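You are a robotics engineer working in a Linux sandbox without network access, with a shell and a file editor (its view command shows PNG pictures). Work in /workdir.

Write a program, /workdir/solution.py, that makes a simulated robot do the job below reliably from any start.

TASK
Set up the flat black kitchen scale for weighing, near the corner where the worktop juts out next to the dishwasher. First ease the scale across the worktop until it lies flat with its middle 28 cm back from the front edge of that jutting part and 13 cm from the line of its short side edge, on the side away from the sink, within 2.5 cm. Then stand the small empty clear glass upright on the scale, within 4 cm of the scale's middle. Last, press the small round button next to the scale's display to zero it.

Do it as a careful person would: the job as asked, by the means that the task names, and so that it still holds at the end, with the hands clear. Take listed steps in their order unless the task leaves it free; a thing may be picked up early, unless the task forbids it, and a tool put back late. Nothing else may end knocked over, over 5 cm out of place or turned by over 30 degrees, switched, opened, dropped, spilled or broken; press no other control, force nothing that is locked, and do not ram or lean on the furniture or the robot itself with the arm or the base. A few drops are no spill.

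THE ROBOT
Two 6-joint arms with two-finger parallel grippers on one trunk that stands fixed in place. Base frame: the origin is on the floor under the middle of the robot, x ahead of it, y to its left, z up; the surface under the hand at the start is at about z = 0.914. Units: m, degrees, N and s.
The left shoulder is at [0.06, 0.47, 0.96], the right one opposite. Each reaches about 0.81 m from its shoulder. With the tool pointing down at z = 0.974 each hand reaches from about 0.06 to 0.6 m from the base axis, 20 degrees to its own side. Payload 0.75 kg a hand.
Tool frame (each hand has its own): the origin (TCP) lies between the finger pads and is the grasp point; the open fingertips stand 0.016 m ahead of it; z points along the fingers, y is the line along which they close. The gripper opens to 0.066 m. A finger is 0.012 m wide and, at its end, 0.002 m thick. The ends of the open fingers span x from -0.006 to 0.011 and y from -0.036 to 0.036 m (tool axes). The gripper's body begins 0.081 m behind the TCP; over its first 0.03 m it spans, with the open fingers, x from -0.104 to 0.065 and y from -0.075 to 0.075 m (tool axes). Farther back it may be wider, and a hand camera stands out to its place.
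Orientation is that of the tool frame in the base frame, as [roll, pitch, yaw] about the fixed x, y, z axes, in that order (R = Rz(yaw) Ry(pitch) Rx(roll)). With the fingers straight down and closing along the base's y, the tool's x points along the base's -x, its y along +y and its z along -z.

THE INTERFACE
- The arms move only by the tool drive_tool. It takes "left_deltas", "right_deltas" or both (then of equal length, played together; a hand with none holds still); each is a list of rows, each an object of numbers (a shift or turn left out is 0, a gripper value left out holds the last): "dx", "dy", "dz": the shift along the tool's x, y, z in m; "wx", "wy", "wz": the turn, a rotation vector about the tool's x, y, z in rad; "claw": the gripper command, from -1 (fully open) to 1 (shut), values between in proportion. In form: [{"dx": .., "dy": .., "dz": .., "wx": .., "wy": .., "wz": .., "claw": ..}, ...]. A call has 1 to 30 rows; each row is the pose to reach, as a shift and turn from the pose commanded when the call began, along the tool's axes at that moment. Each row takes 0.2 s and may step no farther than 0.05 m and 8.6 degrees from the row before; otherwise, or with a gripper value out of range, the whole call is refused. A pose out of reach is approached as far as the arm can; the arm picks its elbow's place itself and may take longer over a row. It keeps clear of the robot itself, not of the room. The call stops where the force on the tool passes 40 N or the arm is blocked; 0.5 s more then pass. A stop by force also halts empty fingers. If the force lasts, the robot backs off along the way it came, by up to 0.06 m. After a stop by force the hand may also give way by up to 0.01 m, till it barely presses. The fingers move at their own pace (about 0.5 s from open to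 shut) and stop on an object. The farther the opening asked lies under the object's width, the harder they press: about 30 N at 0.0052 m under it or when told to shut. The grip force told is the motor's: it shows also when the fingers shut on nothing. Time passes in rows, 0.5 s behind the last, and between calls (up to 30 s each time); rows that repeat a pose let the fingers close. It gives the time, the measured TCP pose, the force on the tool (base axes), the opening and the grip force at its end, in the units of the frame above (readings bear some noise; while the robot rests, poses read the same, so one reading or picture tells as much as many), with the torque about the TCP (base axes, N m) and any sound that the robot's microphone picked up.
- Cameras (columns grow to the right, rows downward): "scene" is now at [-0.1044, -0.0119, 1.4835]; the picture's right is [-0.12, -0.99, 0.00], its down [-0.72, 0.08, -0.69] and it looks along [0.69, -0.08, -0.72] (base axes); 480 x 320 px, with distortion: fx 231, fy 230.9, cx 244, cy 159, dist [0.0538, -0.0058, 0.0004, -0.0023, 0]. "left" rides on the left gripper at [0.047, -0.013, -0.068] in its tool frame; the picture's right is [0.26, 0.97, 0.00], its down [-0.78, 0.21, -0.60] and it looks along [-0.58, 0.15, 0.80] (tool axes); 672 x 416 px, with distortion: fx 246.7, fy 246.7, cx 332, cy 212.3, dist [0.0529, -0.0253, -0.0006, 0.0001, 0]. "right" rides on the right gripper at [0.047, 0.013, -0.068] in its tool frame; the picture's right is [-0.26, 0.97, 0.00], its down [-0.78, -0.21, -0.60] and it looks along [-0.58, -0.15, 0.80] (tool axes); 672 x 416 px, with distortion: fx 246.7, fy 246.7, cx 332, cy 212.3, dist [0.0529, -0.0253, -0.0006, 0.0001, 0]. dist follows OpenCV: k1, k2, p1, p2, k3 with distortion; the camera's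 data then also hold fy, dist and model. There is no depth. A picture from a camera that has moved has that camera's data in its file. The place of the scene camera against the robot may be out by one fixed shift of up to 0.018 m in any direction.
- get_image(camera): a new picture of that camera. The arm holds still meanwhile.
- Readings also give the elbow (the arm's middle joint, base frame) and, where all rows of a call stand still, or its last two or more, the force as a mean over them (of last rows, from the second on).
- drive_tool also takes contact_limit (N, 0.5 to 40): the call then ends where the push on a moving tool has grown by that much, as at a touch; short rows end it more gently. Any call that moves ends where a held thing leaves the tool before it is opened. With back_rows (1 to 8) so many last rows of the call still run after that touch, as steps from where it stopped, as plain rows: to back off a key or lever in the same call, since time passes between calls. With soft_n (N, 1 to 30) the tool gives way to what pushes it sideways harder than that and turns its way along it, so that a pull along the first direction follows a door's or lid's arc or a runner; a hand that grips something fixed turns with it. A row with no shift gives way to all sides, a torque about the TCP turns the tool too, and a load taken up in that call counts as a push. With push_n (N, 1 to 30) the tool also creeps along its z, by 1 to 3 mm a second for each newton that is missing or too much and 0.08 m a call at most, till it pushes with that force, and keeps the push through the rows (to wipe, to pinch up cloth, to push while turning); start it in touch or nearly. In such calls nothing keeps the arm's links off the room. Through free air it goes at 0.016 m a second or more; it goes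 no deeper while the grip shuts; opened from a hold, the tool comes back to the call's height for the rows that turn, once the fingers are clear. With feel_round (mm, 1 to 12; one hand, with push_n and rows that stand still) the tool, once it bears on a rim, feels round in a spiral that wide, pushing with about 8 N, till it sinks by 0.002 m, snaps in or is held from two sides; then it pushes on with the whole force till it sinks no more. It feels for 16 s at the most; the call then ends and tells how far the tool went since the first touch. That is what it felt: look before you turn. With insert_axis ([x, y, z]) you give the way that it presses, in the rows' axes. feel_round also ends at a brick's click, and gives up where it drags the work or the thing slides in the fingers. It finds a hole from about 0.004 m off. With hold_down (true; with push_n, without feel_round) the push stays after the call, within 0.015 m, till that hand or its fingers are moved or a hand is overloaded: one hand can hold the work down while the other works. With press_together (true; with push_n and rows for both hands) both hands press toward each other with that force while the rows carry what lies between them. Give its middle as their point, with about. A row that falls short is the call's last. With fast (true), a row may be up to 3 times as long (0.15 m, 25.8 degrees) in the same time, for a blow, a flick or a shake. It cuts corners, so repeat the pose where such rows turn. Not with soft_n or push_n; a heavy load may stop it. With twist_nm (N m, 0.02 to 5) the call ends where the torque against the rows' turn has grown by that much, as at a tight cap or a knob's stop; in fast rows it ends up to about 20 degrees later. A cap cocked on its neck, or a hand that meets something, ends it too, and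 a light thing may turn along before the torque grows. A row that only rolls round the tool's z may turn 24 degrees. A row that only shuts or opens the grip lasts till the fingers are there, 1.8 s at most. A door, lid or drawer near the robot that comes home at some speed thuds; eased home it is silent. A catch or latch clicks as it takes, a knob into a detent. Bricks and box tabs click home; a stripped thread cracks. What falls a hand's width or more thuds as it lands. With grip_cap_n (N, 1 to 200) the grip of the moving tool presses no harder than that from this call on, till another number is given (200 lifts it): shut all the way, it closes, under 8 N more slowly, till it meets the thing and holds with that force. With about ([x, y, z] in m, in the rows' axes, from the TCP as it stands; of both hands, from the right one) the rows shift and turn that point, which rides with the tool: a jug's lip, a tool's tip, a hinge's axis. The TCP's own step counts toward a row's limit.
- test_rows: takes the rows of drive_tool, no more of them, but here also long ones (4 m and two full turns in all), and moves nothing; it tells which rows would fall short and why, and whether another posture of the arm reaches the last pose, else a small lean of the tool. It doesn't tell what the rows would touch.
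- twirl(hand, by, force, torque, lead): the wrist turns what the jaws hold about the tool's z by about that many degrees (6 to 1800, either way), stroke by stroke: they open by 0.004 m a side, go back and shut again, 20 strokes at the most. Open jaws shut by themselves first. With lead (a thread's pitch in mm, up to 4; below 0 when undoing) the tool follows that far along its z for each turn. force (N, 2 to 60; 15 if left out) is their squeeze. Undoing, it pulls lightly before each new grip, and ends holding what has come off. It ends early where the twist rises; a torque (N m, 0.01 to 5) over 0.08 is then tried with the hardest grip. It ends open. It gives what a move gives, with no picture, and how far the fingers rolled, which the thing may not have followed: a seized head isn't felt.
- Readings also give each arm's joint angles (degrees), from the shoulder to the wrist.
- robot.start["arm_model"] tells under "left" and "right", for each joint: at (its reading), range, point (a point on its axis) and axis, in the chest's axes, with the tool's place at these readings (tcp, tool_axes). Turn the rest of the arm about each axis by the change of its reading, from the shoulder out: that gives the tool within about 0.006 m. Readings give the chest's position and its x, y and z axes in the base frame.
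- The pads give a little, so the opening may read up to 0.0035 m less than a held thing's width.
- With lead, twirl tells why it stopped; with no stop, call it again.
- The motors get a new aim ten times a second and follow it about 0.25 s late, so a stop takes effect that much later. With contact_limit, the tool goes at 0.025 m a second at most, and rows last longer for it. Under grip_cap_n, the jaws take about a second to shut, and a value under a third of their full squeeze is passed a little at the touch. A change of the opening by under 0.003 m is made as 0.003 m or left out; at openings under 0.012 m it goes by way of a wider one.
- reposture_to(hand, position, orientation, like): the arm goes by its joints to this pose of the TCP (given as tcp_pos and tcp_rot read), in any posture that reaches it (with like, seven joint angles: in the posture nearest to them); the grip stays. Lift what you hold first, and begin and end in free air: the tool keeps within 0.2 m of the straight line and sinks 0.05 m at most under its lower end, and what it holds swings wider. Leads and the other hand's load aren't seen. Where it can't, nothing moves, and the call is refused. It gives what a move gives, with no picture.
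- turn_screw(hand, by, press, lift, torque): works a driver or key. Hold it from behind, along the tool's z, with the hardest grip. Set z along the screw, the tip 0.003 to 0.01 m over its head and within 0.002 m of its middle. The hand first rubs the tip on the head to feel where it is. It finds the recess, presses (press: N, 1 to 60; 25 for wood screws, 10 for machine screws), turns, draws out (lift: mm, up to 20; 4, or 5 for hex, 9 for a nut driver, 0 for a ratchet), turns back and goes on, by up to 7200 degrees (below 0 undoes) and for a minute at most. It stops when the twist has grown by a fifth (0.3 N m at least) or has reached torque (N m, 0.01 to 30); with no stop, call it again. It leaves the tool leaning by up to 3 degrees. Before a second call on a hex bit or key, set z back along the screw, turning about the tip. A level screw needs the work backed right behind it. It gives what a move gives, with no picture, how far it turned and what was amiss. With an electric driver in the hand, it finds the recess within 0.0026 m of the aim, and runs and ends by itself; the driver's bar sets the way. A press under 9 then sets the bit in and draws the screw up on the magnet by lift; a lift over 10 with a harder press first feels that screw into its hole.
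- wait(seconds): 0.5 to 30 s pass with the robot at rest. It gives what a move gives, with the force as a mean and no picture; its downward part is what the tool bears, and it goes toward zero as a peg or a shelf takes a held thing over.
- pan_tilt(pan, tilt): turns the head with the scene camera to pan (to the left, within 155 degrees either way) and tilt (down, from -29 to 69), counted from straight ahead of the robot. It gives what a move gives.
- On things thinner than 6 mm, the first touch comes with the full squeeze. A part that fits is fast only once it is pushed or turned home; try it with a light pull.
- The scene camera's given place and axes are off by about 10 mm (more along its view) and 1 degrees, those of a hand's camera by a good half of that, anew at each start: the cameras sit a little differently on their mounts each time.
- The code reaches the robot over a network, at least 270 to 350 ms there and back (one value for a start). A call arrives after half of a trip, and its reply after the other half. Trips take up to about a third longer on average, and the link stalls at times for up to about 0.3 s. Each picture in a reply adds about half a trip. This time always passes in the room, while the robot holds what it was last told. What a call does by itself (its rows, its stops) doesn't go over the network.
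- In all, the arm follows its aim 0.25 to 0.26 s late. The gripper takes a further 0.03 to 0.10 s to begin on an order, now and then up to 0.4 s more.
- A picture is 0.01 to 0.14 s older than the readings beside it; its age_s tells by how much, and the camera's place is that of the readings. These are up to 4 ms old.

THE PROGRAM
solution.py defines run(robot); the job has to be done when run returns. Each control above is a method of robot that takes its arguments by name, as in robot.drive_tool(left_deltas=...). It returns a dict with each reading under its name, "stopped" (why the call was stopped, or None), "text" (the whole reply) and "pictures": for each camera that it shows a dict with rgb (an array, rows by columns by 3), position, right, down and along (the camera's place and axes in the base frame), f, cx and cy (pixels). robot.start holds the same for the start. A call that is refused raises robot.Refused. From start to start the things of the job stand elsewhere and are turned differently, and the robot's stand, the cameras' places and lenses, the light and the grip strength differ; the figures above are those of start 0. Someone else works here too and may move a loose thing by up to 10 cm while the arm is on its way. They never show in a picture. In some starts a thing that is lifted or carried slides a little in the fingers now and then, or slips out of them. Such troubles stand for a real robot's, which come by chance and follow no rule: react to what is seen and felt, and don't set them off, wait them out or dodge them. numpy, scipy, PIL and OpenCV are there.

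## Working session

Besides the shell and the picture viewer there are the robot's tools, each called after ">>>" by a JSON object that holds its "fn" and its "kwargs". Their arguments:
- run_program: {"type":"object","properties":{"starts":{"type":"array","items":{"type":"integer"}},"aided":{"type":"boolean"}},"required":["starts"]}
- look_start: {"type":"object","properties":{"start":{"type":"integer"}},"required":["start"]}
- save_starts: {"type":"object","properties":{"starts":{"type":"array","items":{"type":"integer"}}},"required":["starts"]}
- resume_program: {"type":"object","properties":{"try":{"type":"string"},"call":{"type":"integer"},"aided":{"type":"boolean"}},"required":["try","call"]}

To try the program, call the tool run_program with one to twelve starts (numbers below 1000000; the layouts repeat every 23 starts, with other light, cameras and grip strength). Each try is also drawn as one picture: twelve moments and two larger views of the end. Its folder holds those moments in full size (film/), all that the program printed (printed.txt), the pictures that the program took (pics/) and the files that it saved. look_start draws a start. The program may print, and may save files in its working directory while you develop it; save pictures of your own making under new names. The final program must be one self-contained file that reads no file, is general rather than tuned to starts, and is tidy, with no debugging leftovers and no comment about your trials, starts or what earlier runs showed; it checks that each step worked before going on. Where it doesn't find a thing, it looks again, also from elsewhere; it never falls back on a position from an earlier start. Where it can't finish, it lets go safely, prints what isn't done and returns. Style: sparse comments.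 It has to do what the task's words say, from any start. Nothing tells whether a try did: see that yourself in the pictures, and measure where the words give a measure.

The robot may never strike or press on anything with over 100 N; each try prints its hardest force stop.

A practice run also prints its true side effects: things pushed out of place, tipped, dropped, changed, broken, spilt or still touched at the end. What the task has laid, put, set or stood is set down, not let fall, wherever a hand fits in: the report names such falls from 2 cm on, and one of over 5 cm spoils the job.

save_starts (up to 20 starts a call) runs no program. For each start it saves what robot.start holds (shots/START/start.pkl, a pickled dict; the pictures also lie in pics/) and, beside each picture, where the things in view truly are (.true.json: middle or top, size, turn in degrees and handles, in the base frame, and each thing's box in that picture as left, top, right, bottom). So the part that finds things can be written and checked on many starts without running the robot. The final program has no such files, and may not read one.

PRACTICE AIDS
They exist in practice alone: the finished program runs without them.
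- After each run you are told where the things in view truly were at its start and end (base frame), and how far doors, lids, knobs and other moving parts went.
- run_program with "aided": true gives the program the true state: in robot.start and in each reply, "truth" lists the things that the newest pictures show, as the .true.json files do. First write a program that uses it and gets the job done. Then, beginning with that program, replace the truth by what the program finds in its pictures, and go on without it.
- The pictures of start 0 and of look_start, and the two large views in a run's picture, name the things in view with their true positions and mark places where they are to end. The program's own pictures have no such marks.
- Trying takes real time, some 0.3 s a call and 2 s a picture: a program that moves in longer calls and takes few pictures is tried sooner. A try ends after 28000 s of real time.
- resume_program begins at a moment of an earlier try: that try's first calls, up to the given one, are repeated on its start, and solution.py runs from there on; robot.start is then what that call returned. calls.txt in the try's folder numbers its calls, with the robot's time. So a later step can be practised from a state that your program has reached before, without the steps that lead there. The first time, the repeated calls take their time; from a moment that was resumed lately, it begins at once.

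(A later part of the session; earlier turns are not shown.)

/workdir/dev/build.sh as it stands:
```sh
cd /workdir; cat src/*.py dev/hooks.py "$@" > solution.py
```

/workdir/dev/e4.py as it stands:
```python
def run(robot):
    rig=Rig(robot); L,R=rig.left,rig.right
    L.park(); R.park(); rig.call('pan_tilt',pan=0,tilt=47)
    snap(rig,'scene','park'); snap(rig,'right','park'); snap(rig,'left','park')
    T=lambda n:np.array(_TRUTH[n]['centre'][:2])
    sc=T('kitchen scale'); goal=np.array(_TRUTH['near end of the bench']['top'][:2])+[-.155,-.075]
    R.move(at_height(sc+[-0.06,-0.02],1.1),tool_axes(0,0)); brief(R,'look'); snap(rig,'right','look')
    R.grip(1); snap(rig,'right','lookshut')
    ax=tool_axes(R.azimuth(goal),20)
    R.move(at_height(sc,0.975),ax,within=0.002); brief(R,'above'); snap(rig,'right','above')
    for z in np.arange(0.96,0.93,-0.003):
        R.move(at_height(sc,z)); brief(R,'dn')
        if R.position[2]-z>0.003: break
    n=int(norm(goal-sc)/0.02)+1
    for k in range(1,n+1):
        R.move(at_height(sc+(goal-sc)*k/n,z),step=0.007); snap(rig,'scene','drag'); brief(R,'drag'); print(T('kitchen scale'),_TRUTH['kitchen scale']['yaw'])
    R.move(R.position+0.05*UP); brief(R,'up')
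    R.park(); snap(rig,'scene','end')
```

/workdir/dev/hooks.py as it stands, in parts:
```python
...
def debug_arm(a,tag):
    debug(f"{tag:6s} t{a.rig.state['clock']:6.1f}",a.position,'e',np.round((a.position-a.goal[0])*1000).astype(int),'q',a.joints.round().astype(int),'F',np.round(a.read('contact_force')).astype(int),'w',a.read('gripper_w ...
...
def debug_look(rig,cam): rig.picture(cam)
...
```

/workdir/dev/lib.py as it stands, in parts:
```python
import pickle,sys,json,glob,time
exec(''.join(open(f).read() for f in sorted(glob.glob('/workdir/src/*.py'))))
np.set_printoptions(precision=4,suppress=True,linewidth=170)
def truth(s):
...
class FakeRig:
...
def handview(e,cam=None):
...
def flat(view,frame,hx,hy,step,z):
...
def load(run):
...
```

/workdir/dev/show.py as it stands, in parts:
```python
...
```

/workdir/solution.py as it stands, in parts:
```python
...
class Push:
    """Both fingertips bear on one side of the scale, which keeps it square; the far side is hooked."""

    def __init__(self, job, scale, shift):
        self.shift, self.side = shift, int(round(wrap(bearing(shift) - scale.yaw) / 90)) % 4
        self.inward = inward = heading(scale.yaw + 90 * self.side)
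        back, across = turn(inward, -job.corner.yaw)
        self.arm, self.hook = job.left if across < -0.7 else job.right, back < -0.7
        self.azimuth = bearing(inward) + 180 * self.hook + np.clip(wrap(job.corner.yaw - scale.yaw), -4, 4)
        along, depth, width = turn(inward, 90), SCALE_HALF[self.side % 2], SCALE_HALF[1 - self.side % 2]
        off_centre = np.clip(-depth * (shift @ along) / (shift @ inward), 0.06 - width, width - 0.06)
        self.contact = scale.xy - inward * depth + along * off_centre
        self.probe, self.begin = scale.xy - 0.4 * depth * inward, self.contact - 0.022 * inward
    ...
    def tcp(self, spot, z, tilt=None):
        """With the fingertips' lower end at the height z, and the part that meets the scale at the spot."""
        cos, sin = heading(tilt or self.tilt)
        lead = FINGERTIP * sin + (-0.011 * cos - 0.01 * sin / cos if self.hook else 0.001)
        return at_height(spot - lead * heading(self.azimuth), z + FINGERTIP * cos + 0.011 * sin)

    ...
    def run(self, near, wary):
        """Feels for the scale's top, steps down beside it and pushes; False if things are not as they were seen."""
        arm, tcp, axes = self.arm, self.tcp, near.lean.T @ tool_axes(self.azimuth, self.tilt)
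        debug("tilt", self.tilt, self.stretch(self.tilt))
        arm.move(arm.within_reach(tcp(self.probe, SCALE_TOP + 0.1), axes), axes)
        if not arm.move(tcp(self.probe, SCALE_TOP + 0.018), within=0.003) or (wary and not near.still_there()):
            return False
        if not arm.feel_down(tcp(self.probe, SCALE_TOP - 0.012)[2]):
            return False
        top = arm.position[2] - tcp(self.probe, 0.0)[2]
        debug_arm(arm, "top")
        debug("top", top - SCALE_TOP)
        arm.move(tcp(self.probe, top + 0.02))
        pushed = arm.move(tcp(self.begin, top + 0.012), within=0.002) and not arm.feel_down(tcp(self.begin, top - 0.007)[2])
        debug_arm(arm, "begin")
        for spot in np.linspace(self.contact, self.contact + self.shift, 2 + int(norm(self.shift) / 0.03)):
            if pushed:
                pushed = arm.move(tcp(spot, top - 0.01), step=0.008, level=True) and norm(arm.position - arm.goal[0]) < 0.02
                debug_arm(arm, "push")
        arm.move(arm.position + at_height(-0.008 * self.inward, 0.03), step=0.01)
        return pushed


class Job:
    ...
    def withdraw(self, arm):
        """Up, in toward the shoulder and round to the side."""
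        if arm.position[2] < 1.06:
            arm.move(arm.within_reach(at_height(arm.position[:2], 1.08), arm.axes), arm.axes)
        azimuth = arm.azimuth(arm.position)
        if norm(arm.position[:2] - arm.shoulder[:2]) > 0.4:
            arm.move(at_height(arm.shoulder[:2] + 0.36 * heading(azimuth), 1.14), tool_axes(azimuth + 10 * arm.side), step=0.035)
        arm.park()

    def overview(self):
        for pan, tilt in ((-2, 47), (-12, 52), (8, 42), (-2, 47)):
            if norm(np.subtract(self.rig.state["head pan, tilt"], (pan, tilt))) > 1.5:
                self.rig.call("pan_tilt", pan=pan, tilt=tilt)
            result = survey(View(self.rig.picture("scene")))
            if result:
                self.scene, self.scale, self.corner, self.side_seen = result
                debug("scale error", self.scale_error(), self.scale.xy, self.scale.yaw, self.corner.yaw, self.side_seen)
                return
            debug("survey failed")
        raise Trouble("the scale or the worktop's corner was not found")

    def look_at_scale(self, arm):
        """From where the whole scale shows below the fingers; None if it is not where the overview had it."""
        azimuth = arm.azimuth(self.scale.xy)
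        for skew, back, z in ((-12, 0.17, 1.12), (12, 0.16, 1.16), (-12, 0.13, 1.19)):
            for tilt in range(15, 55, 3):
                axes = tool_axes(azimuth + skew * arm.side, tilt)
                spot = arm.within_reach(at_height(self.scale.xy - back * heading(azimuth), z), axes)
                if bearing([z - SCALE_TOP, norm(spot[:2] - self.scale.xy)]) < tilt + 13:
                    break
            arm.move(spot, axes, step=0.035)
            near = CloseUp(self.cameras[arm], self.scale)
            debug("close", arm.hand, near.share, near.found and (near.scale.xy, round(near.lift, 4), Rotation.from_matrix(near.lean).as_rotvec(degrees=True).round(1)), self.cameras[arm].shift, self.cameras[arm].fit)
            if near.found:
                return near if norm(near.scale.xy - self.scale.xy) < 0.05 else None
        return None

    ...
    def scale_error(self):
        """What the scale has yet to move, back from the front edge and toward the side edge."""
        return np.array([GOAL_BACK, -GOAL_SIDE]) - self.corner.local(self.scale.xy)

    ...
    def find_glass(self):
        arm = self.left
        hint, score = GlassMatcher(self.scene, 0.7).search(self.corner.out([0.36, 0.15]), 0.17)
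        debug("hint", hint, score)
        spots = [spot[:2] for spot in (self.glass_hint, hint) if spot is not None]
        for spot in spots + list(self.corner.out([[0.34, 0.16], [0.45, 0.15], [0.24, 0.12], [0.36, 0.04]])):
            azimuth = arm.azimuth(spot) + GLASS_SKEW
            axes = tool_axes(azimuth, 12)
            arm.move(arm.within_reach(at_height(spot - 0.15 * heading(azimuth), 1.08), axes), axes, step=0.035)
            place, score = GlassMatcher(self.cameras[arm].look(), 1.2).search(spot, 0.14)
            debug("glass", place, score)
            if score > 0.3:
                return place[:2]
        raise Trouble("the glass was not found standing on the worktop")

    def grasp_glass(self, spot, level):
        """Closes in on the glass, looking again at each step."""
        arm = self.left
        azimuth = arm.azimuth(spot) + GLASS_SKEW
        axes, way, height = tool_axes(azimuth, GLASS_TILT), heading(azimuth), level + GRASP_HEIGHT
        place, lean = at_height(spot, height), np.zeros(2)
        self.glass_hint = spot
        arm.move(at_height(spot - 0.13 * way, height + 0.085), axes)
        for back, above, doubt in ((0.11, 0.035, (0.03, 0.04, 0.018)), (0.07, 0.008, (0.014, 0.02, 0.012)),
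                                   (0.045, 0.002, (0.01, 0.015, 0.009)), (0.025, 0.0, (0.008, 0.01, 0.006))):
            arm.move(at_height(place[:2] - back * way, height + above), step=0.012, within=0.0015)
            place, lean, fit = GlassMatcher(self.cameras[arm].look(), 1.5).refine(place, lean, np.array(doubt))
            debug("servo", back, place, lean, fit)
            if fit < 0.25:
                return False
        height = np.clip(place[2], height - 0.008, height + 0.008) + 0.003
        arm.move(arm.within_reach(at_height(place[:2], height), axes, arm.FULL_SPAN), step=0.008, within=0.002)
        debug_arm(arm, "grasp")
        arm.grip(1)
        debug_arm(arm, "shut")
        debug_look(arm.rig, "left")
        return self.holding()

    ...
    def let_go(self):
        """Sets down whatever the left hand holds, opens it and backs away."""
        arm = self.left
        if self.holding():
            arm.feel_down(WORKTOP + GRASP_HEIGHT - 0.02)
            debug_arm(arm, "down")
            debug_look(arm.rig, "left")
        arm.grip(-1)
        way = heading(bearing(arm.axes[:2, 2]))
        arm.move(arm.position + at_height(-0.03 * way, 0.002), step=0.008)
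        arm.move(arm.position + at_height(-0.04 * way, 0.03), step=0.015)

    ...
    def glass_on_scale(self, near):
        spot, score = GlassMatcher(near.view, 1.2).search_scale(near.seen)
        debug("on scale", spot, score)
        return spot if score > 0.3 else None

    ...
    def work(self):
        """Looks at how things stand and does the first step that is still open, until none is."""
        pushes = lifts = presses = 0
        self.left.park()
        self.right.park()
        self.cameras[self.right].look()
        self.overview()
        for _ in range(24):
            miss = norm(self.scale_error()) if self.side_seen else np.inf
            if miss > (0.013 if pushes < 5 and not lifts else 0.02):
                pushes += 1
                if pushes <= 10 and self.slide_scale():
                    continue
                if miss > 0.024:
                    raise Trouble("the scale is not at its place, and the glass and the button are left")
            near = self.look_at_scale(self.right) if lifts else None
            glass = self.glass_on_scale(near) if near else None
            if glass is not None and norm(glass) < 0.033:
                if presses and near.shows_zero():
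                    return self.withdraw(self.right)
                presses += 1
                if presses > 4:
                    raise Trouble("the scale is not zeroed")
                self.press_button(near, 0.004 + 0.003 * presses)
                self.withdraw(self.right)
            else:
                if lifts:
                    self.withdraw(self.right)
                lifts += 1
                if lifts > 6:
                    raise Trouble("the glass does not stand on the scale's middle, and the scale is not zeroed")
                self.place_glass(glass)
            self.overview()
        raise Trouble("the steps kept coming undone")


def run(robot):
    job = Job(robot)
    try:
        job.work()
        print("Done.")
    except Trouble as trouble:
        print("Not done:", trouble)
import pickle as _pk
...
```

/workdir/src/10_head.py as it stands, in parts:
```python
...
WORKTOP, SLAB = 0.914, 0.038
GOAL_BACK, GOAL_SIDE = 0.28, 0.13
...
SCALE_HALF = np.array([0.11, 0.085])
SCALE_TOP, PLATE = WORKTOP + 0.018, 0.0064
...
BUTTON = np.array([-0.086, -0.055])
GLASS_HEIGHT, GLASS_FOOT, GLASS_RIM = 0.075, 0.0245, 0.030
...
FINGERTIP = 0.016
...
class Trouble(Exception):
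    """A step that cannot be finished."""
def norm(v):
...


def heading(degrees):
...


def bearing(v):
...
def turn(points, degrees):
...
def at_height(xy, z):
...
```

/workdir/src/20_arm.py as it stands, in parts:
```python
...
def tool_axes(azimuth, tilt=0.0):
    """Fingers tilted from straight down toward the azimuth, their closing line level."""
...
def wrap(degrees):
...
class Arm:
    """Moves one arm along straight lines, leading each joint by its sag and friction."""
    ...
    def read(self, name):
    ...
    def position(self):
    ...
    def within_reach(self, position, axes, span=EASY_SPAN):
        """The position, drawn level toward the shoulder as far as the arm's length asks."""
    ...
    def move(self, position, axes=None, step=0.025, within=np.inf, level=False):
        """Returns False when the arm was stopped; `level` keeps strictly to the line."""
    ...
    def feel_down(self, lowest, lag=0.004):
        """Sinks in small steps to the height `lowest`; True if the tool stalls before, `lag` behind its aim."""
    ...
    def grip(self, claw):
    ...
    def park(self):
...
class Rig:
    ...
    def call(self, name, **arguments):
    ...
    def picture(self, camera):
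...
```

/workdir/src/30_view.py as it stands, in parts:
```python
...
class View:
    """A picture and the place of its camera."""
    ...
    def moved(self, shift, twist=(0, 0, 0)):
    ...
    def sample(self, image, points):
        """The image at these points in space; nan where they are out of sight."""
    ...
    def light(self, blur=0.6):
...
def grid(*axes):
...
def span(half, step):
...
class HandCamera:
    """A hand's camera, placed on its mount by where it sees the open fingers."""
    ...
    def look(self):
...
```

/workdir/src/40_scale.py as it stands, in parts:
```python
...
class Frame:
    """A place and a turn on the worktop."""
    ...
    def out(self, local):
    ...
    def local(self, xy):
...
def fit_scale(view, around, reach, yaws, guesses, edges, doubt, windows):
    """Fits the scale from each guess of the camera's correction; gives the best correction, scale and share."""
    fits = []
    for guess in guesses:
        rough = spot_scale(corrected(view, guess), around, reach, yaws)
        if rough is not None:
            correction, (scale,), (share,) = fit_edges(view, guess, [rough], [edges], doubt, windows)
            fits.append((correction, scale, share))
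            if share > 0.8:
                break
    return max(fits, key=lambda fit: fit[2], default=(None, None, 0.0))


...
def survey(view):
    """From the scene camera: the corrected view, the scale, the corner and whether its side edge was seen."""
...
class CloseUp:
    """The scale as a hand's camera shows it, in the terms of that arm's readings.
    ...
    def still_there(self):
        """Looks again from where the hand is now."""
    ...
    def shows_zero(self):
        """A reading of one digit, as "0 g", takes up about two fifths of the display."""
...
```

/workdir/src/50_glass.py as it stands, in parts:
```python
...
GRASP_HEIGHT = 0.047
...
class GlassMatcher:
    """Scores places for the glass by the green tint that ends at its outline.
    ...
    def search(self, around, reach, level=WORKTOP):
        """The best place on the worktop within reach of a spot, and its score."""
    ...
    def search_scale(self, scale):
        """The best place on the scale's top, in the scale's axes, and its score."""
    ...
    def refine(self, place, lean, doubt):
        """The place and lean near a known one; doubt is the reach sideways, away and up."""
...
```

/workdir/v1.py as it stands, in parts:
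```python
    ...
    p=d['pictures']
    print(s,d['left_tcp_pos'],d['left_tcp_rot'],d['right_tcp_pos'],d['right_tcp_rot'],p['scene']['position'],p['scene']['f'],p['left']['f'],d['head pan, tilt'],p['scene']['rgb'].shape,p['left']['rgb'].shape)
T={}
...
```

View /workdir/pics/v.png

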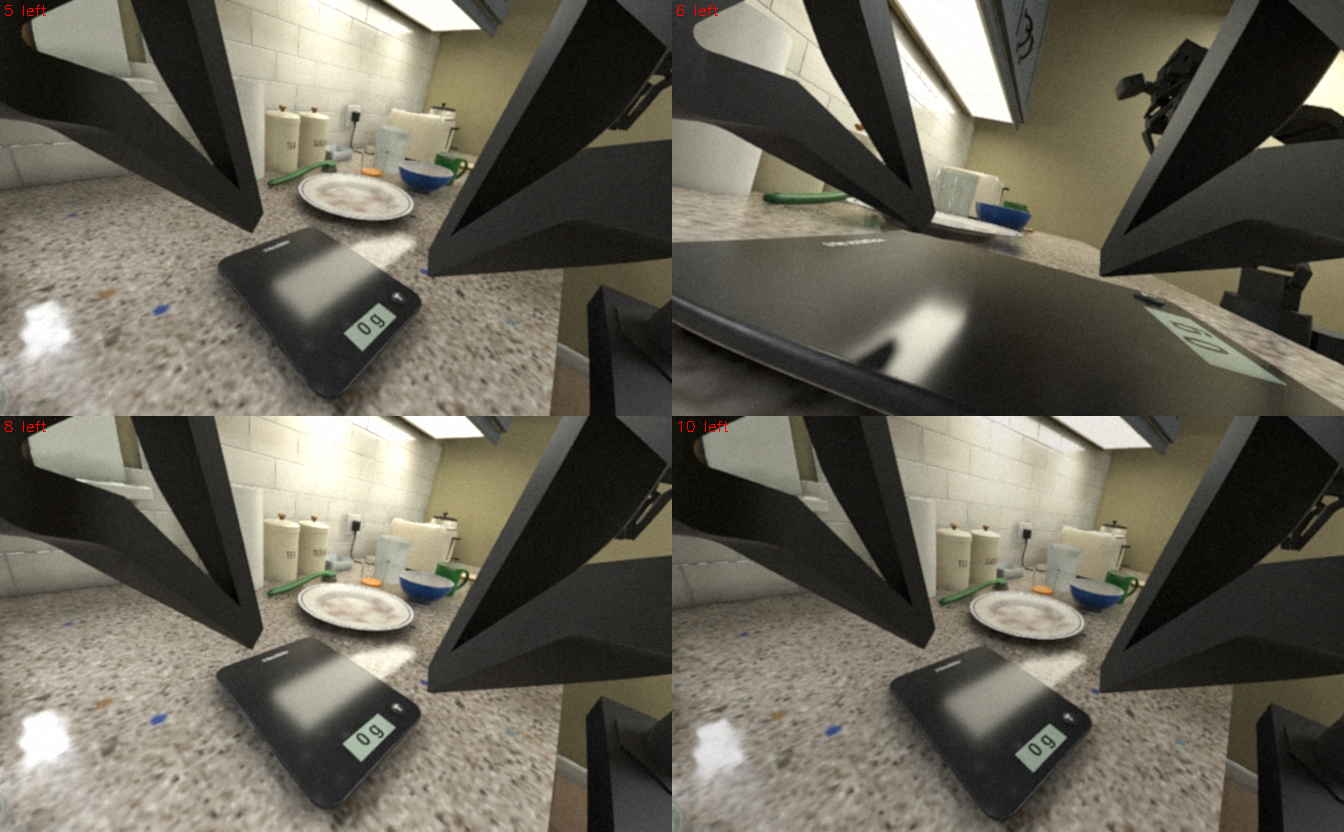

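```bash
cd /workdir && grep -h -B1 "\] tilt" runs/01[79]_*/dbg.txt | grep -A1 "close left" | grep tilt | tr '\n' ';'; echo; cat > dev/t17.py <<'E'
exec(open('/workdir/dev/lib.py').read())
np.set_printoptions(precision=3)
def debug(*a): pass
_fe=fit_edges
def fit_edges(*a):
    o=_fe(*a)
    if V[0]: print('     ',o[0],o[1][0].xy,np.round(o[2:],2).ravel())
    return o
V=[0]
import re,os
for run in sys.argv[1:]:
  for d in sorted(glob.glob(run+'*')):
    L=load(d); cams={}; txt=open(d+'/dbg.txt').read()
    idx=[int(m) for m in re.findall(r'^\[(\d+)\] close',txt,re.M)]
    print(d)
    for i,e in enumerate(L):
        if e['cam']=='scene': continue
        if i in idx:
            m=re.findall(r'^\[(\d+)\] scale error \[.*?\] \[(.*?)\] (\S+)',txt,re.M); m=[x for x in m if int(x[0])<i][-1]
            exp=Frame(np.array(m[1].split(),float),float(m[2]))
            a=Arm(FakeRig(e),e['cam']); c=HandCamera(a)
            if e['cam'] in cams: c.shift,c.fit=cams[e['cam']].shift,cams[e['cam']].fit
            V[0]=os.environ.get('V'); n=CloseUp(c,exp); cams[e['cam']]=c
            t=np.array(e['truth']['kitchen scale']['centre'][:2])
            print('  ',i,e['cam'],round(n.share,2),*( (((n.scale.xy-t)*1000).round(),round(n.lift*1000),Rotation.from_matrix(n.lean).as_rotvec(degrees=True).round(1)) if n.found else ()))
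        elif i==0: cams['right']=handview(e)[1]
E
V=1 python3 dev/t17.py runs/019_start11; python3 dev/show.py runs/019_start4 18 19 20 22
```

```text
[2] tilt 45 0.542;[2] tilt 27 0.542;[2] tilt 48 0.54;[5] tilt 57 0.556;[8] tilt 57 0.569;[10] tilt 57 0.556;
runs/019_start11
      [0.003 3.323 2.069] [ 0.433 -0.021] [0.91]
   2 right 0.91 [3. 4.] 5 [ 3.4  2.  -3.6]
      [ 0.003  0.861 -0.46 ] [ 0.519 -0.046] [0.77]
      [ 0.003  0.862 -0.463] [ 0.519 -0.046] [0.77]
      [0.003 0.464 0.141] [ 0.514 -0.046] [0.8]
      [-0.001  1.195 -4.837] [ 0.534 -0.048] [0.64]
      [-0.001  1.166 -4.837] [ 0.534 -0.048] [0.61]
   5 left 0.8 [ 1. -3.] 2 [ 0.5  0.1 -0. ]
      [0.005 0.897 0.485] [ 0.513 -0.046] [0.73]
      [0.005 0.898 0.468] [ 0.513 -0.046] [0.73]
      [0.005 0.894 0.473] [ 0.513 -0.046] [0.73]
      [ 0.008  3.44  -4.445] [ 0.533 -0.042] [0.73]
      [ 0.01   3.821 -4.341] [ 0.533 -0.041] [0.75]
   8 left 0.75 [25.  9.] 10 [ 4.  -4.2  3.5]
      [ 0.003  0.878 -0.378] [ 0.519 -0.045] [0.7]
      [0.002 0.515 0.185] [ 0.513 -0.046] [0.82]
   10 left 0.82 [ 1. -2.] 2 [0.5 0.2 0.1]
      [0.003 3.516 1.688] [ 0.512 -0.048] [0.95]
   12 right 0.95 [4. 4.] 5 [ 3.6  1.6 -3.8]
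      [0.002 0.531 0.209] [ 0.558 -0.067] [0.7]
      [ 0.002  0.693 -0.376] [ 0.564 -0.068] [0.59]
      [ 0.002  0.69  -0.375] [ 0.564 -0.068] [0.59]
      [-0.     1.623 -4.443] [ 0.577 -0.068] [0.59]
      [-0.005  0.91  -4.786] [ 0.576 -0.063] [0.43]
   15 left 0.7 [ 0. -3.] 1 [ 0.5  0.2 -0.4]
      [0.004 3.52  1.665] [ 0.552 -0.051] [0.91]
   25 right 0.91 [5. 3.] 5 [ 3.6  1.5 -4.3]
      [0.003 3.599 1.597] [ 0.552 -0.05 ] [0.84]
   29 right 0.84 [5. 3.] 5 [ 3.7  1.5 -4.2]
```

View /workdir/pics/v.png

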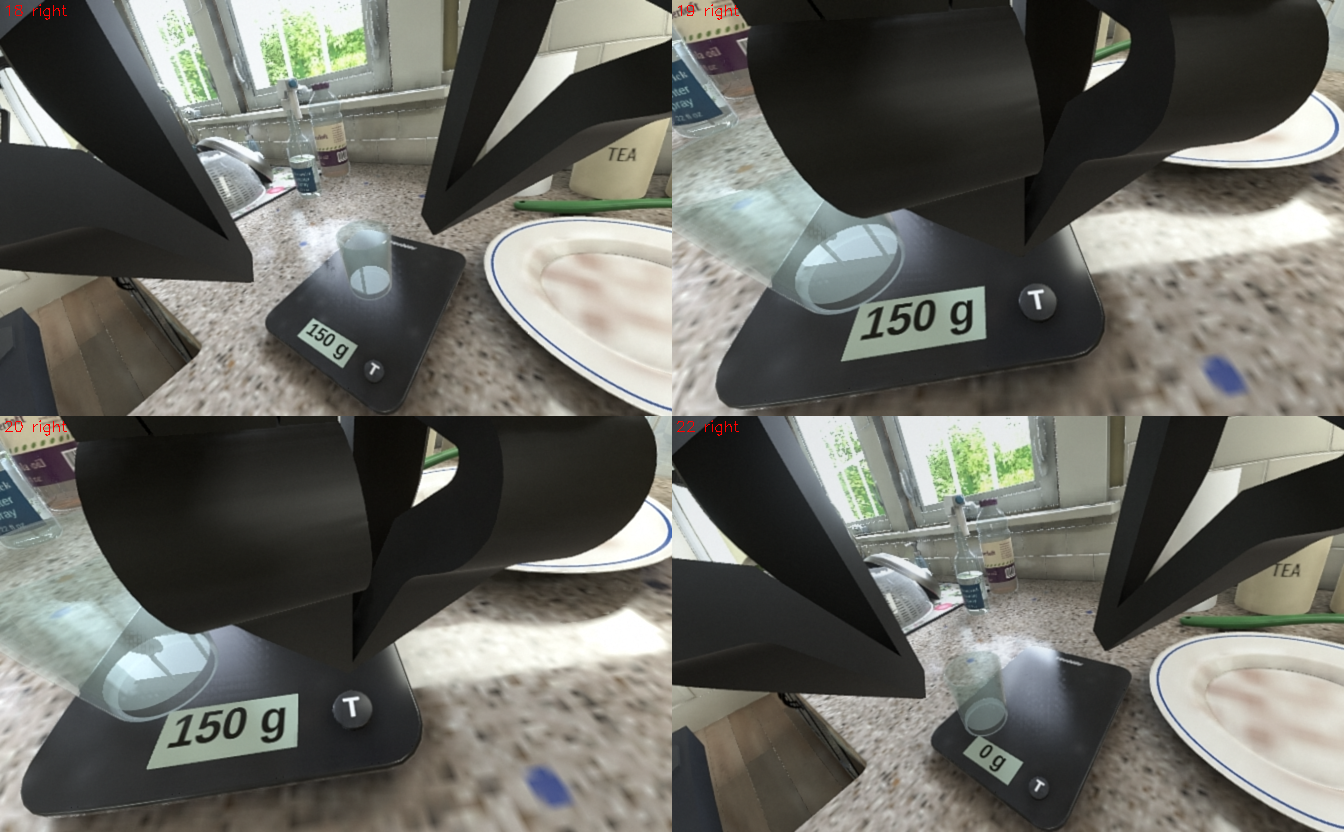

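```bash
cd /workdir && python3 - <<'E'
exec(open('/workdir/dev/lib.py').read())
rows=[]
for run,a,b in (('11',14,22),('12',4,12),('4',7,15),('4',21,29),('6',7,15),('8',10,18)):
    L=load('runs/019_start'+run); v,s,c,_=survey(View(L[a]['pic']))
    w=copy.copy(v); w.rgb=np.float32(L[b]['pic']['rgb'])
    ims=[flat(x,s,.2,.2,.0014,SCALE_TOP) for x in (v,w)]
    rows.append(np.vstack(ims))
im=np.hstack(rows); cv2.imwrite('pics/v.png',cv2.resize(im,None,fx=.8,fy=.8,interpolation=cv2.INTER_AREA)[...,::-1])
E
```

```text
(no output)
```

View /workdir/pics/v.png

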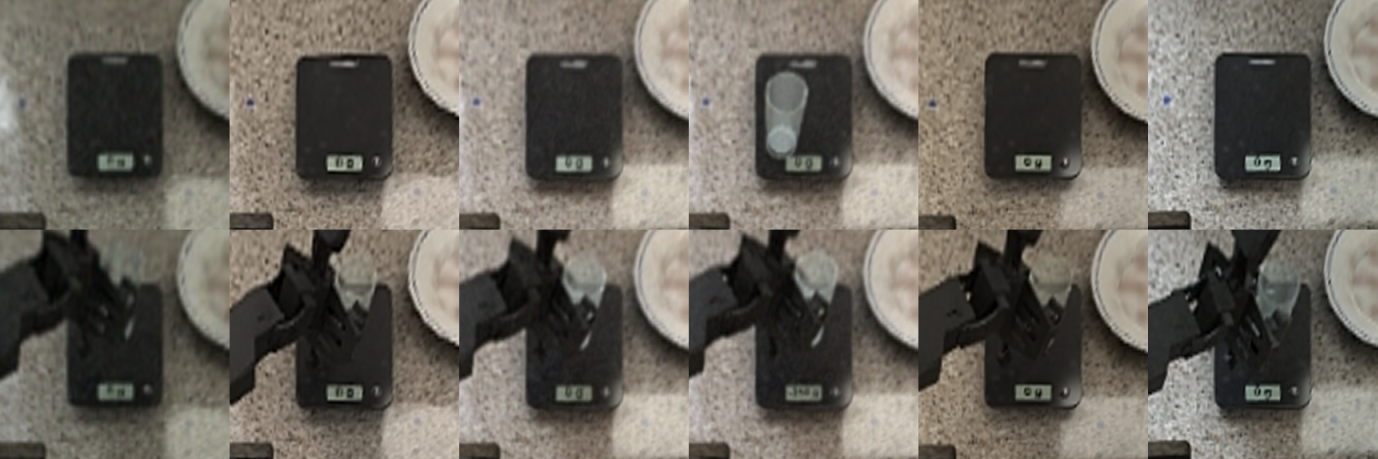

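```bash
cd /workdir && cp -r src src_v2
python3 - <<'E'
def sub(f,a,b):
    s=open(f).read(); assert s.count(a)==1,(f,a,s.count(a)); open(f,'w').write(s.replace(a,b))
S='src/40_scale.py'
sub(S,"return max(fits, key=lambda fit: fit[2], default=(None, None, 0.0))","return max(fits, key=lambda fit: fit[2] - 0.02 * norm(fit[0] / doubt) ** 2, default=(None, None, 0.0))")
E
cat > src/60_job.py <<'E'
# ---------------------------------------------------------------- the job

GLASS_TILT, GLASS_SKEW = 68.0, 18.0
TAPER = 2 * (GLASS_RIM - GLASS_FOOT) / GLASS_HEIGHT


class Push:
    """Both fingertips bear on one side of the scale, which keeps it square; the far side is hooked.

    With the hand skewed toward the arm's own line it reaches farther, and one fingertip bears.
    """

    def __init__(self, job, scale, shift, skew, tilt):
        side = int(round(wrap(bearing(shift) - scale.yaw) / 90)) % 4
        self.shift, self.tilt, self.inward = shift, tilt, heading(scale.yaw + 90 * side)
        back, across = turn(self.inward, -job.corner.yaw)
        self.arm, self.hook = job.left if across < -0.7 else job.right, back < -0.7
        square = bearing(self.inward) + 180 * self.hook + np.clip(wrap(job.corner.yaw - scale.yaw), -4, 4)
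        self.azimuth = square + skew * np.sign(wrap(self.arm.azimuth(scale.xy) - square))
        self.finger = 0.034 * np.sign(heading(self.azimuth + 90) @ self.inward) if skew else 0.0
        along, depth, width = turn(self.inward, 90), SCALE_HALF[side % 2], SCALE_HALF[1 - side % 2]
        off_centre = np.clip(-depth * (shift @ along) / (shift @ self.inward), 0.06 - width, width - 0.06)
        self.contact = scale.xy - self.inward * depth + along * off_centre
        self.probe, self.begin = scale.xy - 0.055 * self.inward, self.contact - 0.022 * self.inward
        stretch = max(self.arm.stretch(self.tcp(spot, SCALE_TOP), tool_axes(self.azimuth, tilt))
                      for spot in (self.probe, self.begin, self.contact + shift))
        ahead, aside = turn(job.glass - self.tcp(self.begin, 0.0)[:2], -self.azimuth)
        glass_in_way = -0.08 - 0.17 * heading(tilt)[1] < ahead < 0.04 and abs(aside) < 0.115
        self.feasible = stretch < Arm.FULL_SPAN - 0.008 and not glass_in_way
        self.strain = max(stretch, 0.545) + 0.0007 * skew + 0.0001 * tilt

    @classmethod
    def easiest(cls, job, scale, shift):
        pushes = [cls(job, scale, shift, skew, tilt) for skew in (0, 25, 40) for tilt in range(12, 46, 3)]
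        return min((push for push in pushes if push.feasible), key=lambda push: push.strain, default=None)

    def tcp(self, spot, z):
        """With the fingertips' lower end at the height z, and the part that meets the scale at the spot."""
        cos, sin = heading(self.tilt)
        lead = FINGERTIP * sin + (-0.011 * cos - 0.01 * sin / cos if self.hook else 0.001)
        return at_height(spot - turn([lead, self.finger], self.azimuth), z + FINGERTIP * cos + 0.011 * sin)

    def run(self, near, wary):
        """Feels for the scale's top, steps down beside it and pushes; False if things are not as they were seen."""
        arm, tcp, axes = self.arm, self.tcp, near.lean.T @ tool_axes(self.azimuth, self.tilt)
        debug("stance", arm.hand, self.tilt, self.azimuth, self.finger, self.strain)
        arm.move(arm.within_reach(tcp(self.probe, SCALE_TOP + 0.1), axes), axes)
        if not arm.move(tcp(self.probe, SCALE_TOP + 0.018), within=0.003) or (wary and not near.still_there()):
            return False
        if not arm.feel_down(tcp(self.probe, SCALE_TOP - 0.012)[2]):
            return False
        top = arm.position[2] - tcp(self.probe, 0.0)[2]
        debug_arm(arm, "top")
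        debug("top", top - SCALE_TOP)
        arm.move(tcp(self.probe, top + 0.02))
        pushed = arm.move(tcp(self.begin, top + 0.012), within=0.002) and not arm.feel_down(tcp(self.begin, top - 0.007)[2])
        debug_arm(arm, "begin")
        for spot in np.linspace(self.contact, self.contact + self.shift, 2 + int(norm(self.shift) / 0.03)):
            if pushed:
                pushed = arm.move(tcp(spot, top - 0.01), step=0.008, level=True) and norm(arm.position - arm.goal[0]) < 0.02
                debug_arm(arm, "push")
        arm.move(arm.position + at_height(-0.008 * self.inward, 0.03), step=0.01)
        return pushed


class Job:
    def __init__(self, robot):
        self.rig = Rig(robot)
        self.left, self.right = self.rig.left, self.rig.right
        self.cameras = {arm: HandCamera(arm) for arm in (self.left, self.right)}
        self.scene = self.scale = self.corner = self.side_seen = self.glass = None
        self.wary = True

    def withdraw(self, arm):
        """Up, in toward the shoulder and round to the side."""
        if arm.position[2] < 1.06:
            arm.move(arm.within_reach(at_height(arm.position[:2], 1.08), arm.axes), arm.axes)
        azimuth = arm.azimuth(arm.position)
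        if norm(arm.position[:2] - arm.shoulder[:2]) > 0.4:
            arm.move(at_height(arm.shoulder[:2] + 0.36 * heading(azimuth), 1.14), tool_axes(azimuth + 10 * arm.side), step=0.035)
        arm.park()

    def overview(self):
        for pan, tilt in ((-2, 47), (-12, 52), (8, 42), (-2, 47)):
            if norm(np.subtract(self.rig.state["head pan, tilt"], (pan, tilt))) > 1.5:
                self.rig.call("pan_tilt", pan=pan, tilt=tilt)
            result = survey(View(self.rig.picture("scene")))
            if result:
                self.scene, self.scale, self.corner, self.side_seen = result
                debug("scale error", self.scale_error(), self.scale.xy, self.scale.yaw, self.corner.yaw, self.side_seen)
                return
            debug("survey failed")
        raise Trouble("the scale or the worktop's corner was not found")

    def look_at_scale(self, arm):
        """From where the whole scale shows below the fingers; None if it is not where the overview had it."""
        azimuth = arm.azimuth(self.scale.xy)
        for skew, back, z in ((-12, 0.17, 1.12), (12, 0.16, 1.16), (-12, 0.13, 1.19)):
            for tilt in range(15, 55, 3):
                axes = tool_axes(azimuth + skew * arm.side, tilt)
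                spot = arm.within_reach(at_height(self.scale.xy - back * heading(azimuth), z), axes)
                if bearing([z - SCALE_TOP, norm(spot[:2] - self.scale.xy)]) < tilt + 13:
                    break
            arm.move(spot, axes, step=0.035)
            near = CloseUp(self.cameras[arm], self.scale)
            debug("close", arm.hand, near.share, near.found and (near.scale.xy, round(near.lift, 4), Rotation.from_matrix(near.lean).as_rotvec(degrees=True).round(1)), self.cameras[arm].shift, self.cameras[arm].fit)
            if near.found:
                return near if norm(near.scale.xy - self.scale.xy) < 0.06 else None
        return None

    # The scale

    def scale_error(self):
        """What the scale has yet to move, back from the front edge and toward the side edge."""
        return np.array([GOAL_BACK, -GOAL_SIDE]) - self.corner.local(self.scale.xy)

    def scale_unmoved(self):
        """Whether the display's end, which the left hand leaves in view, looks as it did in the overview."""
        spots = at_height(self.scale.out([-0.1, -0.02] + grid(span(0.04, 0.003), span(0.09, 0.003))), SCALE_TOP)
        then, now = (self.scene.sample(view.light(), spots).ravel() for view in (self.scene, View(self.rig.picture("scene"))))
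        debug("unmoved", np.corrcoef(then, now)[0, 1])
        return np.corrcoef(then, now)[0, 1] > 0.7

    def slide_scale(self):
        """One push toward the goal, sideways while the scale is near; False if none can be made."""
        back, across = self.scale_error()
        leg = back if self.side_seen and back < 0.1 else 0.6 * back
        shifts = [(leg, np.clip(across, -0.38 * abs(leg), 0.38 * abs(leg)))] * int(abs(back) > 0.005)
        if abs(across) > 0.008:
            shifts.insert(0 if abs(across) > 0.2 * abs(back) + 0.008 else 1, (0.0, across))
        plan = next(filter(None, (Push.easiest(self, self.scale, turn(shift, self.corner.yaw)) for shift in shifts)), None)
        if plan is None:
            return False
        before, near = self.scale, self.look_at_scale(plan.arm)
        push = near and Push.easiest(self, near.scale, plan.shift)
        pushed = push is not None and push.arm is plan.arm and push.run(near, self.wary)
        debug("pushed", pushed, plan.arm.hand, plan.shift)
        self.withdraw(plan.arm)
        self.overview()
        self.wary = pushed or norm(self.scale.xy - before.xy) > 0.02
        return True

    # The glass

    def glimpse_glass(self):
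        """Its likeliest place in the overview, where it barely shows."""
        place, score = GlassMatcher(self.scene, 0.7).search(self.corner.out([0.36, 0.15]), 0.17)
        debug("hint", place, score)
        return place[:2]

    def find_glass(self):
        arm = self.left
        for spot in [self.glass, self.glimpse_glass(), *self.corner.out([[0.34, 0.16], [0.45, 0.15], [0.24, 0.12], [0.36, 0.04]])]:
            azimuth = arm.azimuth(spot) + GLASS_SKEW
            axes = tool_axes(azimuth, 12)
            arm.move(arm.within_reach(at_height(spot - 0.15 * heading(azimuth), 1.08), axes), axes, step=0.035)
            place, score = GlassMatcher(self.cameras[arm].look(), 1.2).search(spot, 0.14)
            debug("glass", place, score)
            if score > 0.3:
                return place[:2]
        raise Trouble("the glass was not found standing on the worktop")

    def grasp_glass(self, level):
        """Closes in on the glass, looking again at each step."""
        arm = self.left
        azimuth = arm.azimuth(self.glass) + GLASS_SKEW
        axes, way, height = tool_axes(azimuth, GLASS_TILT), heading(azimuth), level + GRASP_HEIGHT
        place, lean = at_height(self.glass, height), np.zeros(2)
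        arm.move(at_height(self.glass - 0.13 * way, height + 0.085), axes)
        for back, above, doubt in ((0.11, 0.035, (0.03, 0.04, 0.018)), (0.07, 0.008, (0.014, 0.02, 0.012)),
                                   (0.045, 0.002, (0.01, 0.015, 0.009)), (0.025, 0.0, (0.008, 0.01, 0.006))):
            arm.move(at_height(place[:2] - back * way, height + above), step=0.012, within=0.0015)
            place, lean, fit = GlassMatcher(self.cameras[arm].look(), 1.5).refine(place, lean, np.array(doubt))
            debug("servo", back, place, lean, fit)
            if fit < 0.25:
                return False
        height = np.clip(place[2], height - 0.008, height + 0.008) + 0.003
        arm.move(arm.within_reach(at_height(place[:2], height), axes, arm.FULL_SPAN), step=0.008, within=0.002)
        debug_arm(arm, "grasp")
        arm.grip(1)
        debug_arm(arm, "shut")
        debug_look(arm.rig, "left")
        return self.holding()

    def holding(self):
        return 0.04 < self.left.opening < 0.063

    def carry_glass(self, level, scale, target):
        """Carries it low, and back again if the scale has gone; its taper tells how far it slides in the fingers."""
        arm = self.left
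        start, opening = arm.position, arm.opening
        first, distance = bearing(arm.goal[1][:2, 2]), norm(target - arm.shoulder[:2])
        last = arm.azimuth(target) + (GLASS_SKEW if distance < 0.725 else 3)
        droop = np.clip((distance - 0.76) * 150, 0, 5)

        def carry(parts, margin):
            for k in parts:
                if not self.holding():
                    return False
                spot = start[:2] + (target - start[:2]) * k
                below = SCALE_TOP if norm(np.maximum(np.abs(scale.local(spot)) - SCALE_HALF, 0)) < margin else WORKTOP
                height = start[2] + below - level + 0.014 + 0.008 * k + max(arm.opening - opening, 0) / TAPER
                axes = tool_axes(first + wrap(last - first) * k, GLASS_TILT + droop * k)
                arm.move(arm.within_reach(at_height(spot, height), axes, arm.FULL_SPAN), axes, step=0.012, within=0.02 if k else 0.004)
                self.glass = arm.position[:2]
                debug_arm(arm, "carry")
            return True

        way = np.linspace(0, 1, 2 + int(norm(target - start[:2]) / 0.04))
        if carry(way, 0.095) and not self.scale_unmoved():
            carry(way[-2::-1], 0.2)

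    def let_go(self):
        """Sets down whatever the left hand holds, opens it and backs away."""
        arm = self.left
        if self.holding():
            arm.feel_down(WORKTOP + GRASP_HEIGHT - 0.02)
            debug_arm(arm, "down")
            debug_look(arm.rig, "left")
        arm.grip(-1)
        way = heading(bearing(arm.axes[:2, 2]))
        arm.move(arm.position + at_height(-0.03 * way, 0.002), step=0.008)
        arm.move(arm.position + at_height(-0.04 * way, 0.03), step=0.015)

    def place_glass(self, on_scale):
        """From the worktop, or from the spot `on_scale` in the scale's axes."""
        near = self.look_at_scale(self.left)
        if near:
            self.glass, level = (self.find_glass(), WORKTOP) if on_scale is None else (near.scale.out(on_scale), SCALE_TOP)
            if self.grasp_glass(level):
                target = near.scale.xy if on_scale is None else self.left.position[:2] - turn(on_scale, near.scale.yaw)
                self.carry_glass(level, near.scale, target)
            self.let_go()
        self.withdraw(self.left)

    def glass_on_scale(self, near):
        spot, score = GlassMatcher(near.view, 1.2).search_scale(near.seen)
        debug("on scale", spot, score)
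        return spot if score > 0.33 else None

    # The button

    def press_button(self, near, lag):
        """False if the scale or the glass turns out to have moved."""
        arm, scale = self.right, near.scale
        axes, tip = tool_axes(scale.yaw + 10, 12), np.array([0.007, 0.0, FINGERTIP])

        def over_button(height):
            return at_height(near.scale.out(BUTTON), SCALE_TOP + height - near.lift) - near.lean @ axes @ tip

        arm.move(arm.within_reach(over_button(0.13), axes), axes)
        for height in (0.05, 0.035):
            arm.move(over_button(height), within=0.002)
            near = CloseUp(self.cameras[arm], near.scale, near.lean)
            debug("button", near.share, near.found and (near.scale.xy, near.lift, Rotation.from_matrix(near.lean).as_rotvec(degrees=True)))
            ready = near.found and norm(near.scale.xy - scale.xy) < 0.025
            glass = self.glass_on_scale(near) if ready and self.wary else None
            if not ready or (glass is not None and norm(glass) > 0.045):
                ready = False
                break
        if ready:
            arm.grip(1)
            arm.move(over_button(0.014), within=0.0015)
            arm.feel_down(over_button(-0.012)[2], lag)
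            debug_arm(arm, "press")
        arm.move(arm.within_reach(at_height(arm.position[:2], SCALE_TOP + 0.14), axes))
        arm.grip(-1)
        self.wary = ready
        return ready

    def work(self):
        """Looks at how things stand and does the first step that is still open, until none is."""
        pushes = lifts = presses = 0
        pressed = False
        self.left.park()
        self.right.park()
        self.cameras[self.right].look()
        self.overview()
        self.glass = self.glimpse_glass()
        for _ in range(30):
            miss = norm(self.scale_error()) if self.side_seen else np.inf
            if miss > (0.013 if pushes < 6 and not lifts else 0.02):
                pushes += 1
                if pushes <= 12 and self.slide_scale():
                    pressed = False
                    continue
                if miss > 0.024:
                    raise Trouble("the scale is not at its place, and the glass and the button are left")
            near = self.look_at_scale(self.right) if lifts else None
            glass = self.glass_on_scale(near) if near else None
            if glass is not None and norm(glass) < 0.033:
                if pressed and near.shows_zero():
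                    return self.withdraw(self.right)
                presses += 1
                if presses > 5:
                    raise Trouble("the scale is not zeroed")
                pressed = self.press_button(near, 0.005 + 0.002 * presses)
                self.withdraw(self.right)
            else:
                if lifts:
                    self.withdraw(self.right)
                if near or not lifts:
                    lifts, pressed = lifts + 1, False
                    if lifts > 6:
                        raise Trouble("the glass does not stand on the scale's middle, and the scale is not zeroed")
                    self.place_glass(glass)
            self.overview()
        raise Trouble("the steps kept coming undone")

    def give_up(self):
        if self.holding():
            self.let_go()
        for arm in (self.left, self.right):
            self.withdraw(arm)


def run(robot):
    job = Job(robot)
    try:
        job.work()
        print("Done: the scale lies at its place, the glass stands on it and the display reads zero.")
    except (Trouble, robot.Refused) as trouble:
        print("Not done:", trouble)
        try:
            job.give_up()
        except robot.Refused as refusal:
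            print("The arms could not be withdrawn:", refusal)
E
sh dev/build.sh; python3 dev/t17.py runs/017 runs/019 | awk '/runs/{printf "\n%s:",$1; next}{printf " |%s", $0}' | sed 's/  */ /g; s/runs\///' | cut -c1-330
```

```text
017_start0: | 2 left 0.84 [ 6. -4.] 7 [-0.9 1.5 -0.4] | 4 right 0.8 [-2. 7.] 1 [-2.1 -2.8 5.5] | 6 left 0.73 [ 5. -5.] 6 [-0.9 1.4 -0.8] | 26 right 0.75 [-2. 9.] 4 [-2.3 -2.2 5.9] | 31 right 0.73 [-3. 8.] 6 [-2.5 -2. 6. ]
017_start1: | 2 right 0.89 [2. 3.] 3 [ 0.3 1.3 -0.9] | 4 right 0.93 [3. 3.] 1 [ 0.8 1.1 -1.2] | 6 right 0.75 [2. 3.] 2 [ 0.9 1.1 -1.1] | 8 left 0.68 [6. 1.] 11 [ 0.5 -0.4 0.5] | 29 right 0.8 [2. 5.] 2 [ 1.1 1.2 -0.7] | 34 right 0.82 [2. 4.] 2 [ 1.1 1.1 -0.8]
017_start10: | 2 left 0.86 [ 1. -6.] 4 [ 3.8 0.5 -0.1] | 4 right 0.93 [-1. 3.] 2 [-1.7 -4.1 2.7] | 6 right 0.84 [-1. 2.] 4 [-2. -3.7 3. ] | 8 left 0.73 [ 0. -3.] -2 [ 3.4 -0.1 -0.9] | 28 right 0.86 [0. 1.] 3 [-2.2 -3.8 2.6] | 33 right 0.84 [1. 0.] 3 [-2.3 -3.8 2.5]
017_start2: | 2 left 0.82 [-1. -3.] 8 [ 1.5 -2. -1.3] | 4 right 0.91 [2. 1.] 3 [-1.5 -2.4 1.6] | 6 right 0.93 [2. 1.] 3 [-1.6 -2.2 1.5] | 8 left 0.59 [ 3. -2.] 9 [ 2.3 -2.1 -0.7] | 29 right 0.82 [3. 1.] 5 [-1.8 -1.8 1.5] | 34 right 0.86 [ 3. -0.] 4 [-1.8 -1.9 1.4]
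017_start3: | 2 right 0.89 [5. 1.] 7 [ 1.5 -2.4 6.4] | 6 right 0.86 [4. 1.] 8 [ 1.1 -2.6 6.7] | 8 right 0.8 [4. 2.] 7 [ 1.4 -2.2 6.5] | 10 left 0.7 [ 6. -0.] 17 [-4. 2.9 2.7] | 30 right 0.75 [4. 1.] 7 [ 1.2 -2.2 6.2] | 35 right 0.77 [4. 1.] 7 [ 1.3 -2.3 6.2]
017_start9: | 2 right 0.89 [1. 6.] 2 [ 0.1 1. -0.5] | 4 right 0.89 [1. 5.] 2 [ 0. 1. -0.5] | 6 left 0.73 [11. 1.] -1 [-4.1 -2.4 0.1] | 26 right 0.86 [1. 5.] 1 [ 0.1 0.9 -0. ] | 31 right 0.86 [1. 5.] 1 [ 0.2 0.9 -0.3]
019_start11: | 2 right 0.91 [3. 4.] 5 [ 3.4 2. -3.6] | 5 left 0.8 [ 1. -3.] 2 [ 0.5 0.1 -0. ] | 8 left 0.73 [ 1. -1.] 4 [0.9 0.5 0.7] | 10 left 0.82 [ 1. -2.] 2 [0.5 0.2 0.1] | 12 right 0.95 [4. 4.] 5 [ 3.6 1.6 -3.8] | 15 left 0.7 [ 0. -3.] 1 [ 0.5 0.2 -0.4] | 25 right 0.91 [5. 3.] 5 [ 3.6 1.5 -4.3] | 29 right 0.84 [5. 3.] 5 [ 3
019_start12: | 2 right 0.86 [1. 2.] 5 [ 1.2 -0.6 -1.3] | 5 left 0.68 [ 3. -5.] 10 [ 1.6 -1.4 -2.9] | 15 right 0.75 [2. 2.] 5 [ 1.4 -0.7 -1.8] | 19 right 0.77 [2. 1.] 5 [ 1.3 -0.7 -1.9]
019_start4: | 2 right 0.86 [2. 6.] 3 [ 1.4 2. -1.2] | 5 right 0.7 [1. 5.] 2 [ 1.8 2. -1.3] | 8 left 0.68 [-1. -5.] -7 [ 0.5 -0.6 -2.2] | 18 right 0.7 [-0. 12.] 6 [ 2.1 2.6 -0.4] | 22 right 0.75 [-0. 8.] 8 [ 1.6 2.8 -1.3] | 23 left 0.66 [-0. -6.] 1 [ 1.6 0.5 -0.7] | 32 right 0.68 [-1. 10.] 7 [ 1.9 2.8 -0.6]
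019_start6: | 2 right 0.89 [6. 2.] -1 [ 1.4 1.9 -4.4] | 5 right 0.8 [4. 0.] 2 [ 1.4 1.8 -3.7] | 8 left 0.7 [-1. -4.] 4 [ 0.8 -1. -1.1] | 18 right 0.75 [ 5. -20.] 0 [-0.8 0.9 -5. ] | 22 right 0.8 [4. 2.] 0 [ 1.8 1.5 -3.4]
019_start7: | 2 right 0.68 [ 6. -1.] 6 [ 3.2 0.5 -1.9] | 5 right 0.7 [ 5. -1.] 6 [ 3.5 0.4 -2.2] | 8 right 0.77 [2. 2.] 8 [ 3.5 0.3 -1.7] | 11 left 0.7 [ 2. -7.] 5 [-0.3 2.1 0.9] | 21 right 0.61 [ 4. -6.] 0 [ 3. -1.2 -1.3] | 25 right 0.66 [2. 4.] 13 [ 3.3 1. -1.9]
019_start8: | 2 right 0.82 [1. 3.] 4 [ 1.3 0.2 -1.3] | 5 right 0.8 [1. 2.] 3 [ 1.2 0.1 -1.4] | 8 right 0.84 [1. 4.] 6 [ 1.1 0.4 -1. ] | 11 left 0.73 [4. 3.] 3 [ 2.4 -4.9 -1.8] | 21 right 0.73 [0. 4.] 7 [ 1.2 0.6 -0.9] | 25 right 0.8 [0. 4.] 7 [ 1.2 0.6 -0.9]
```

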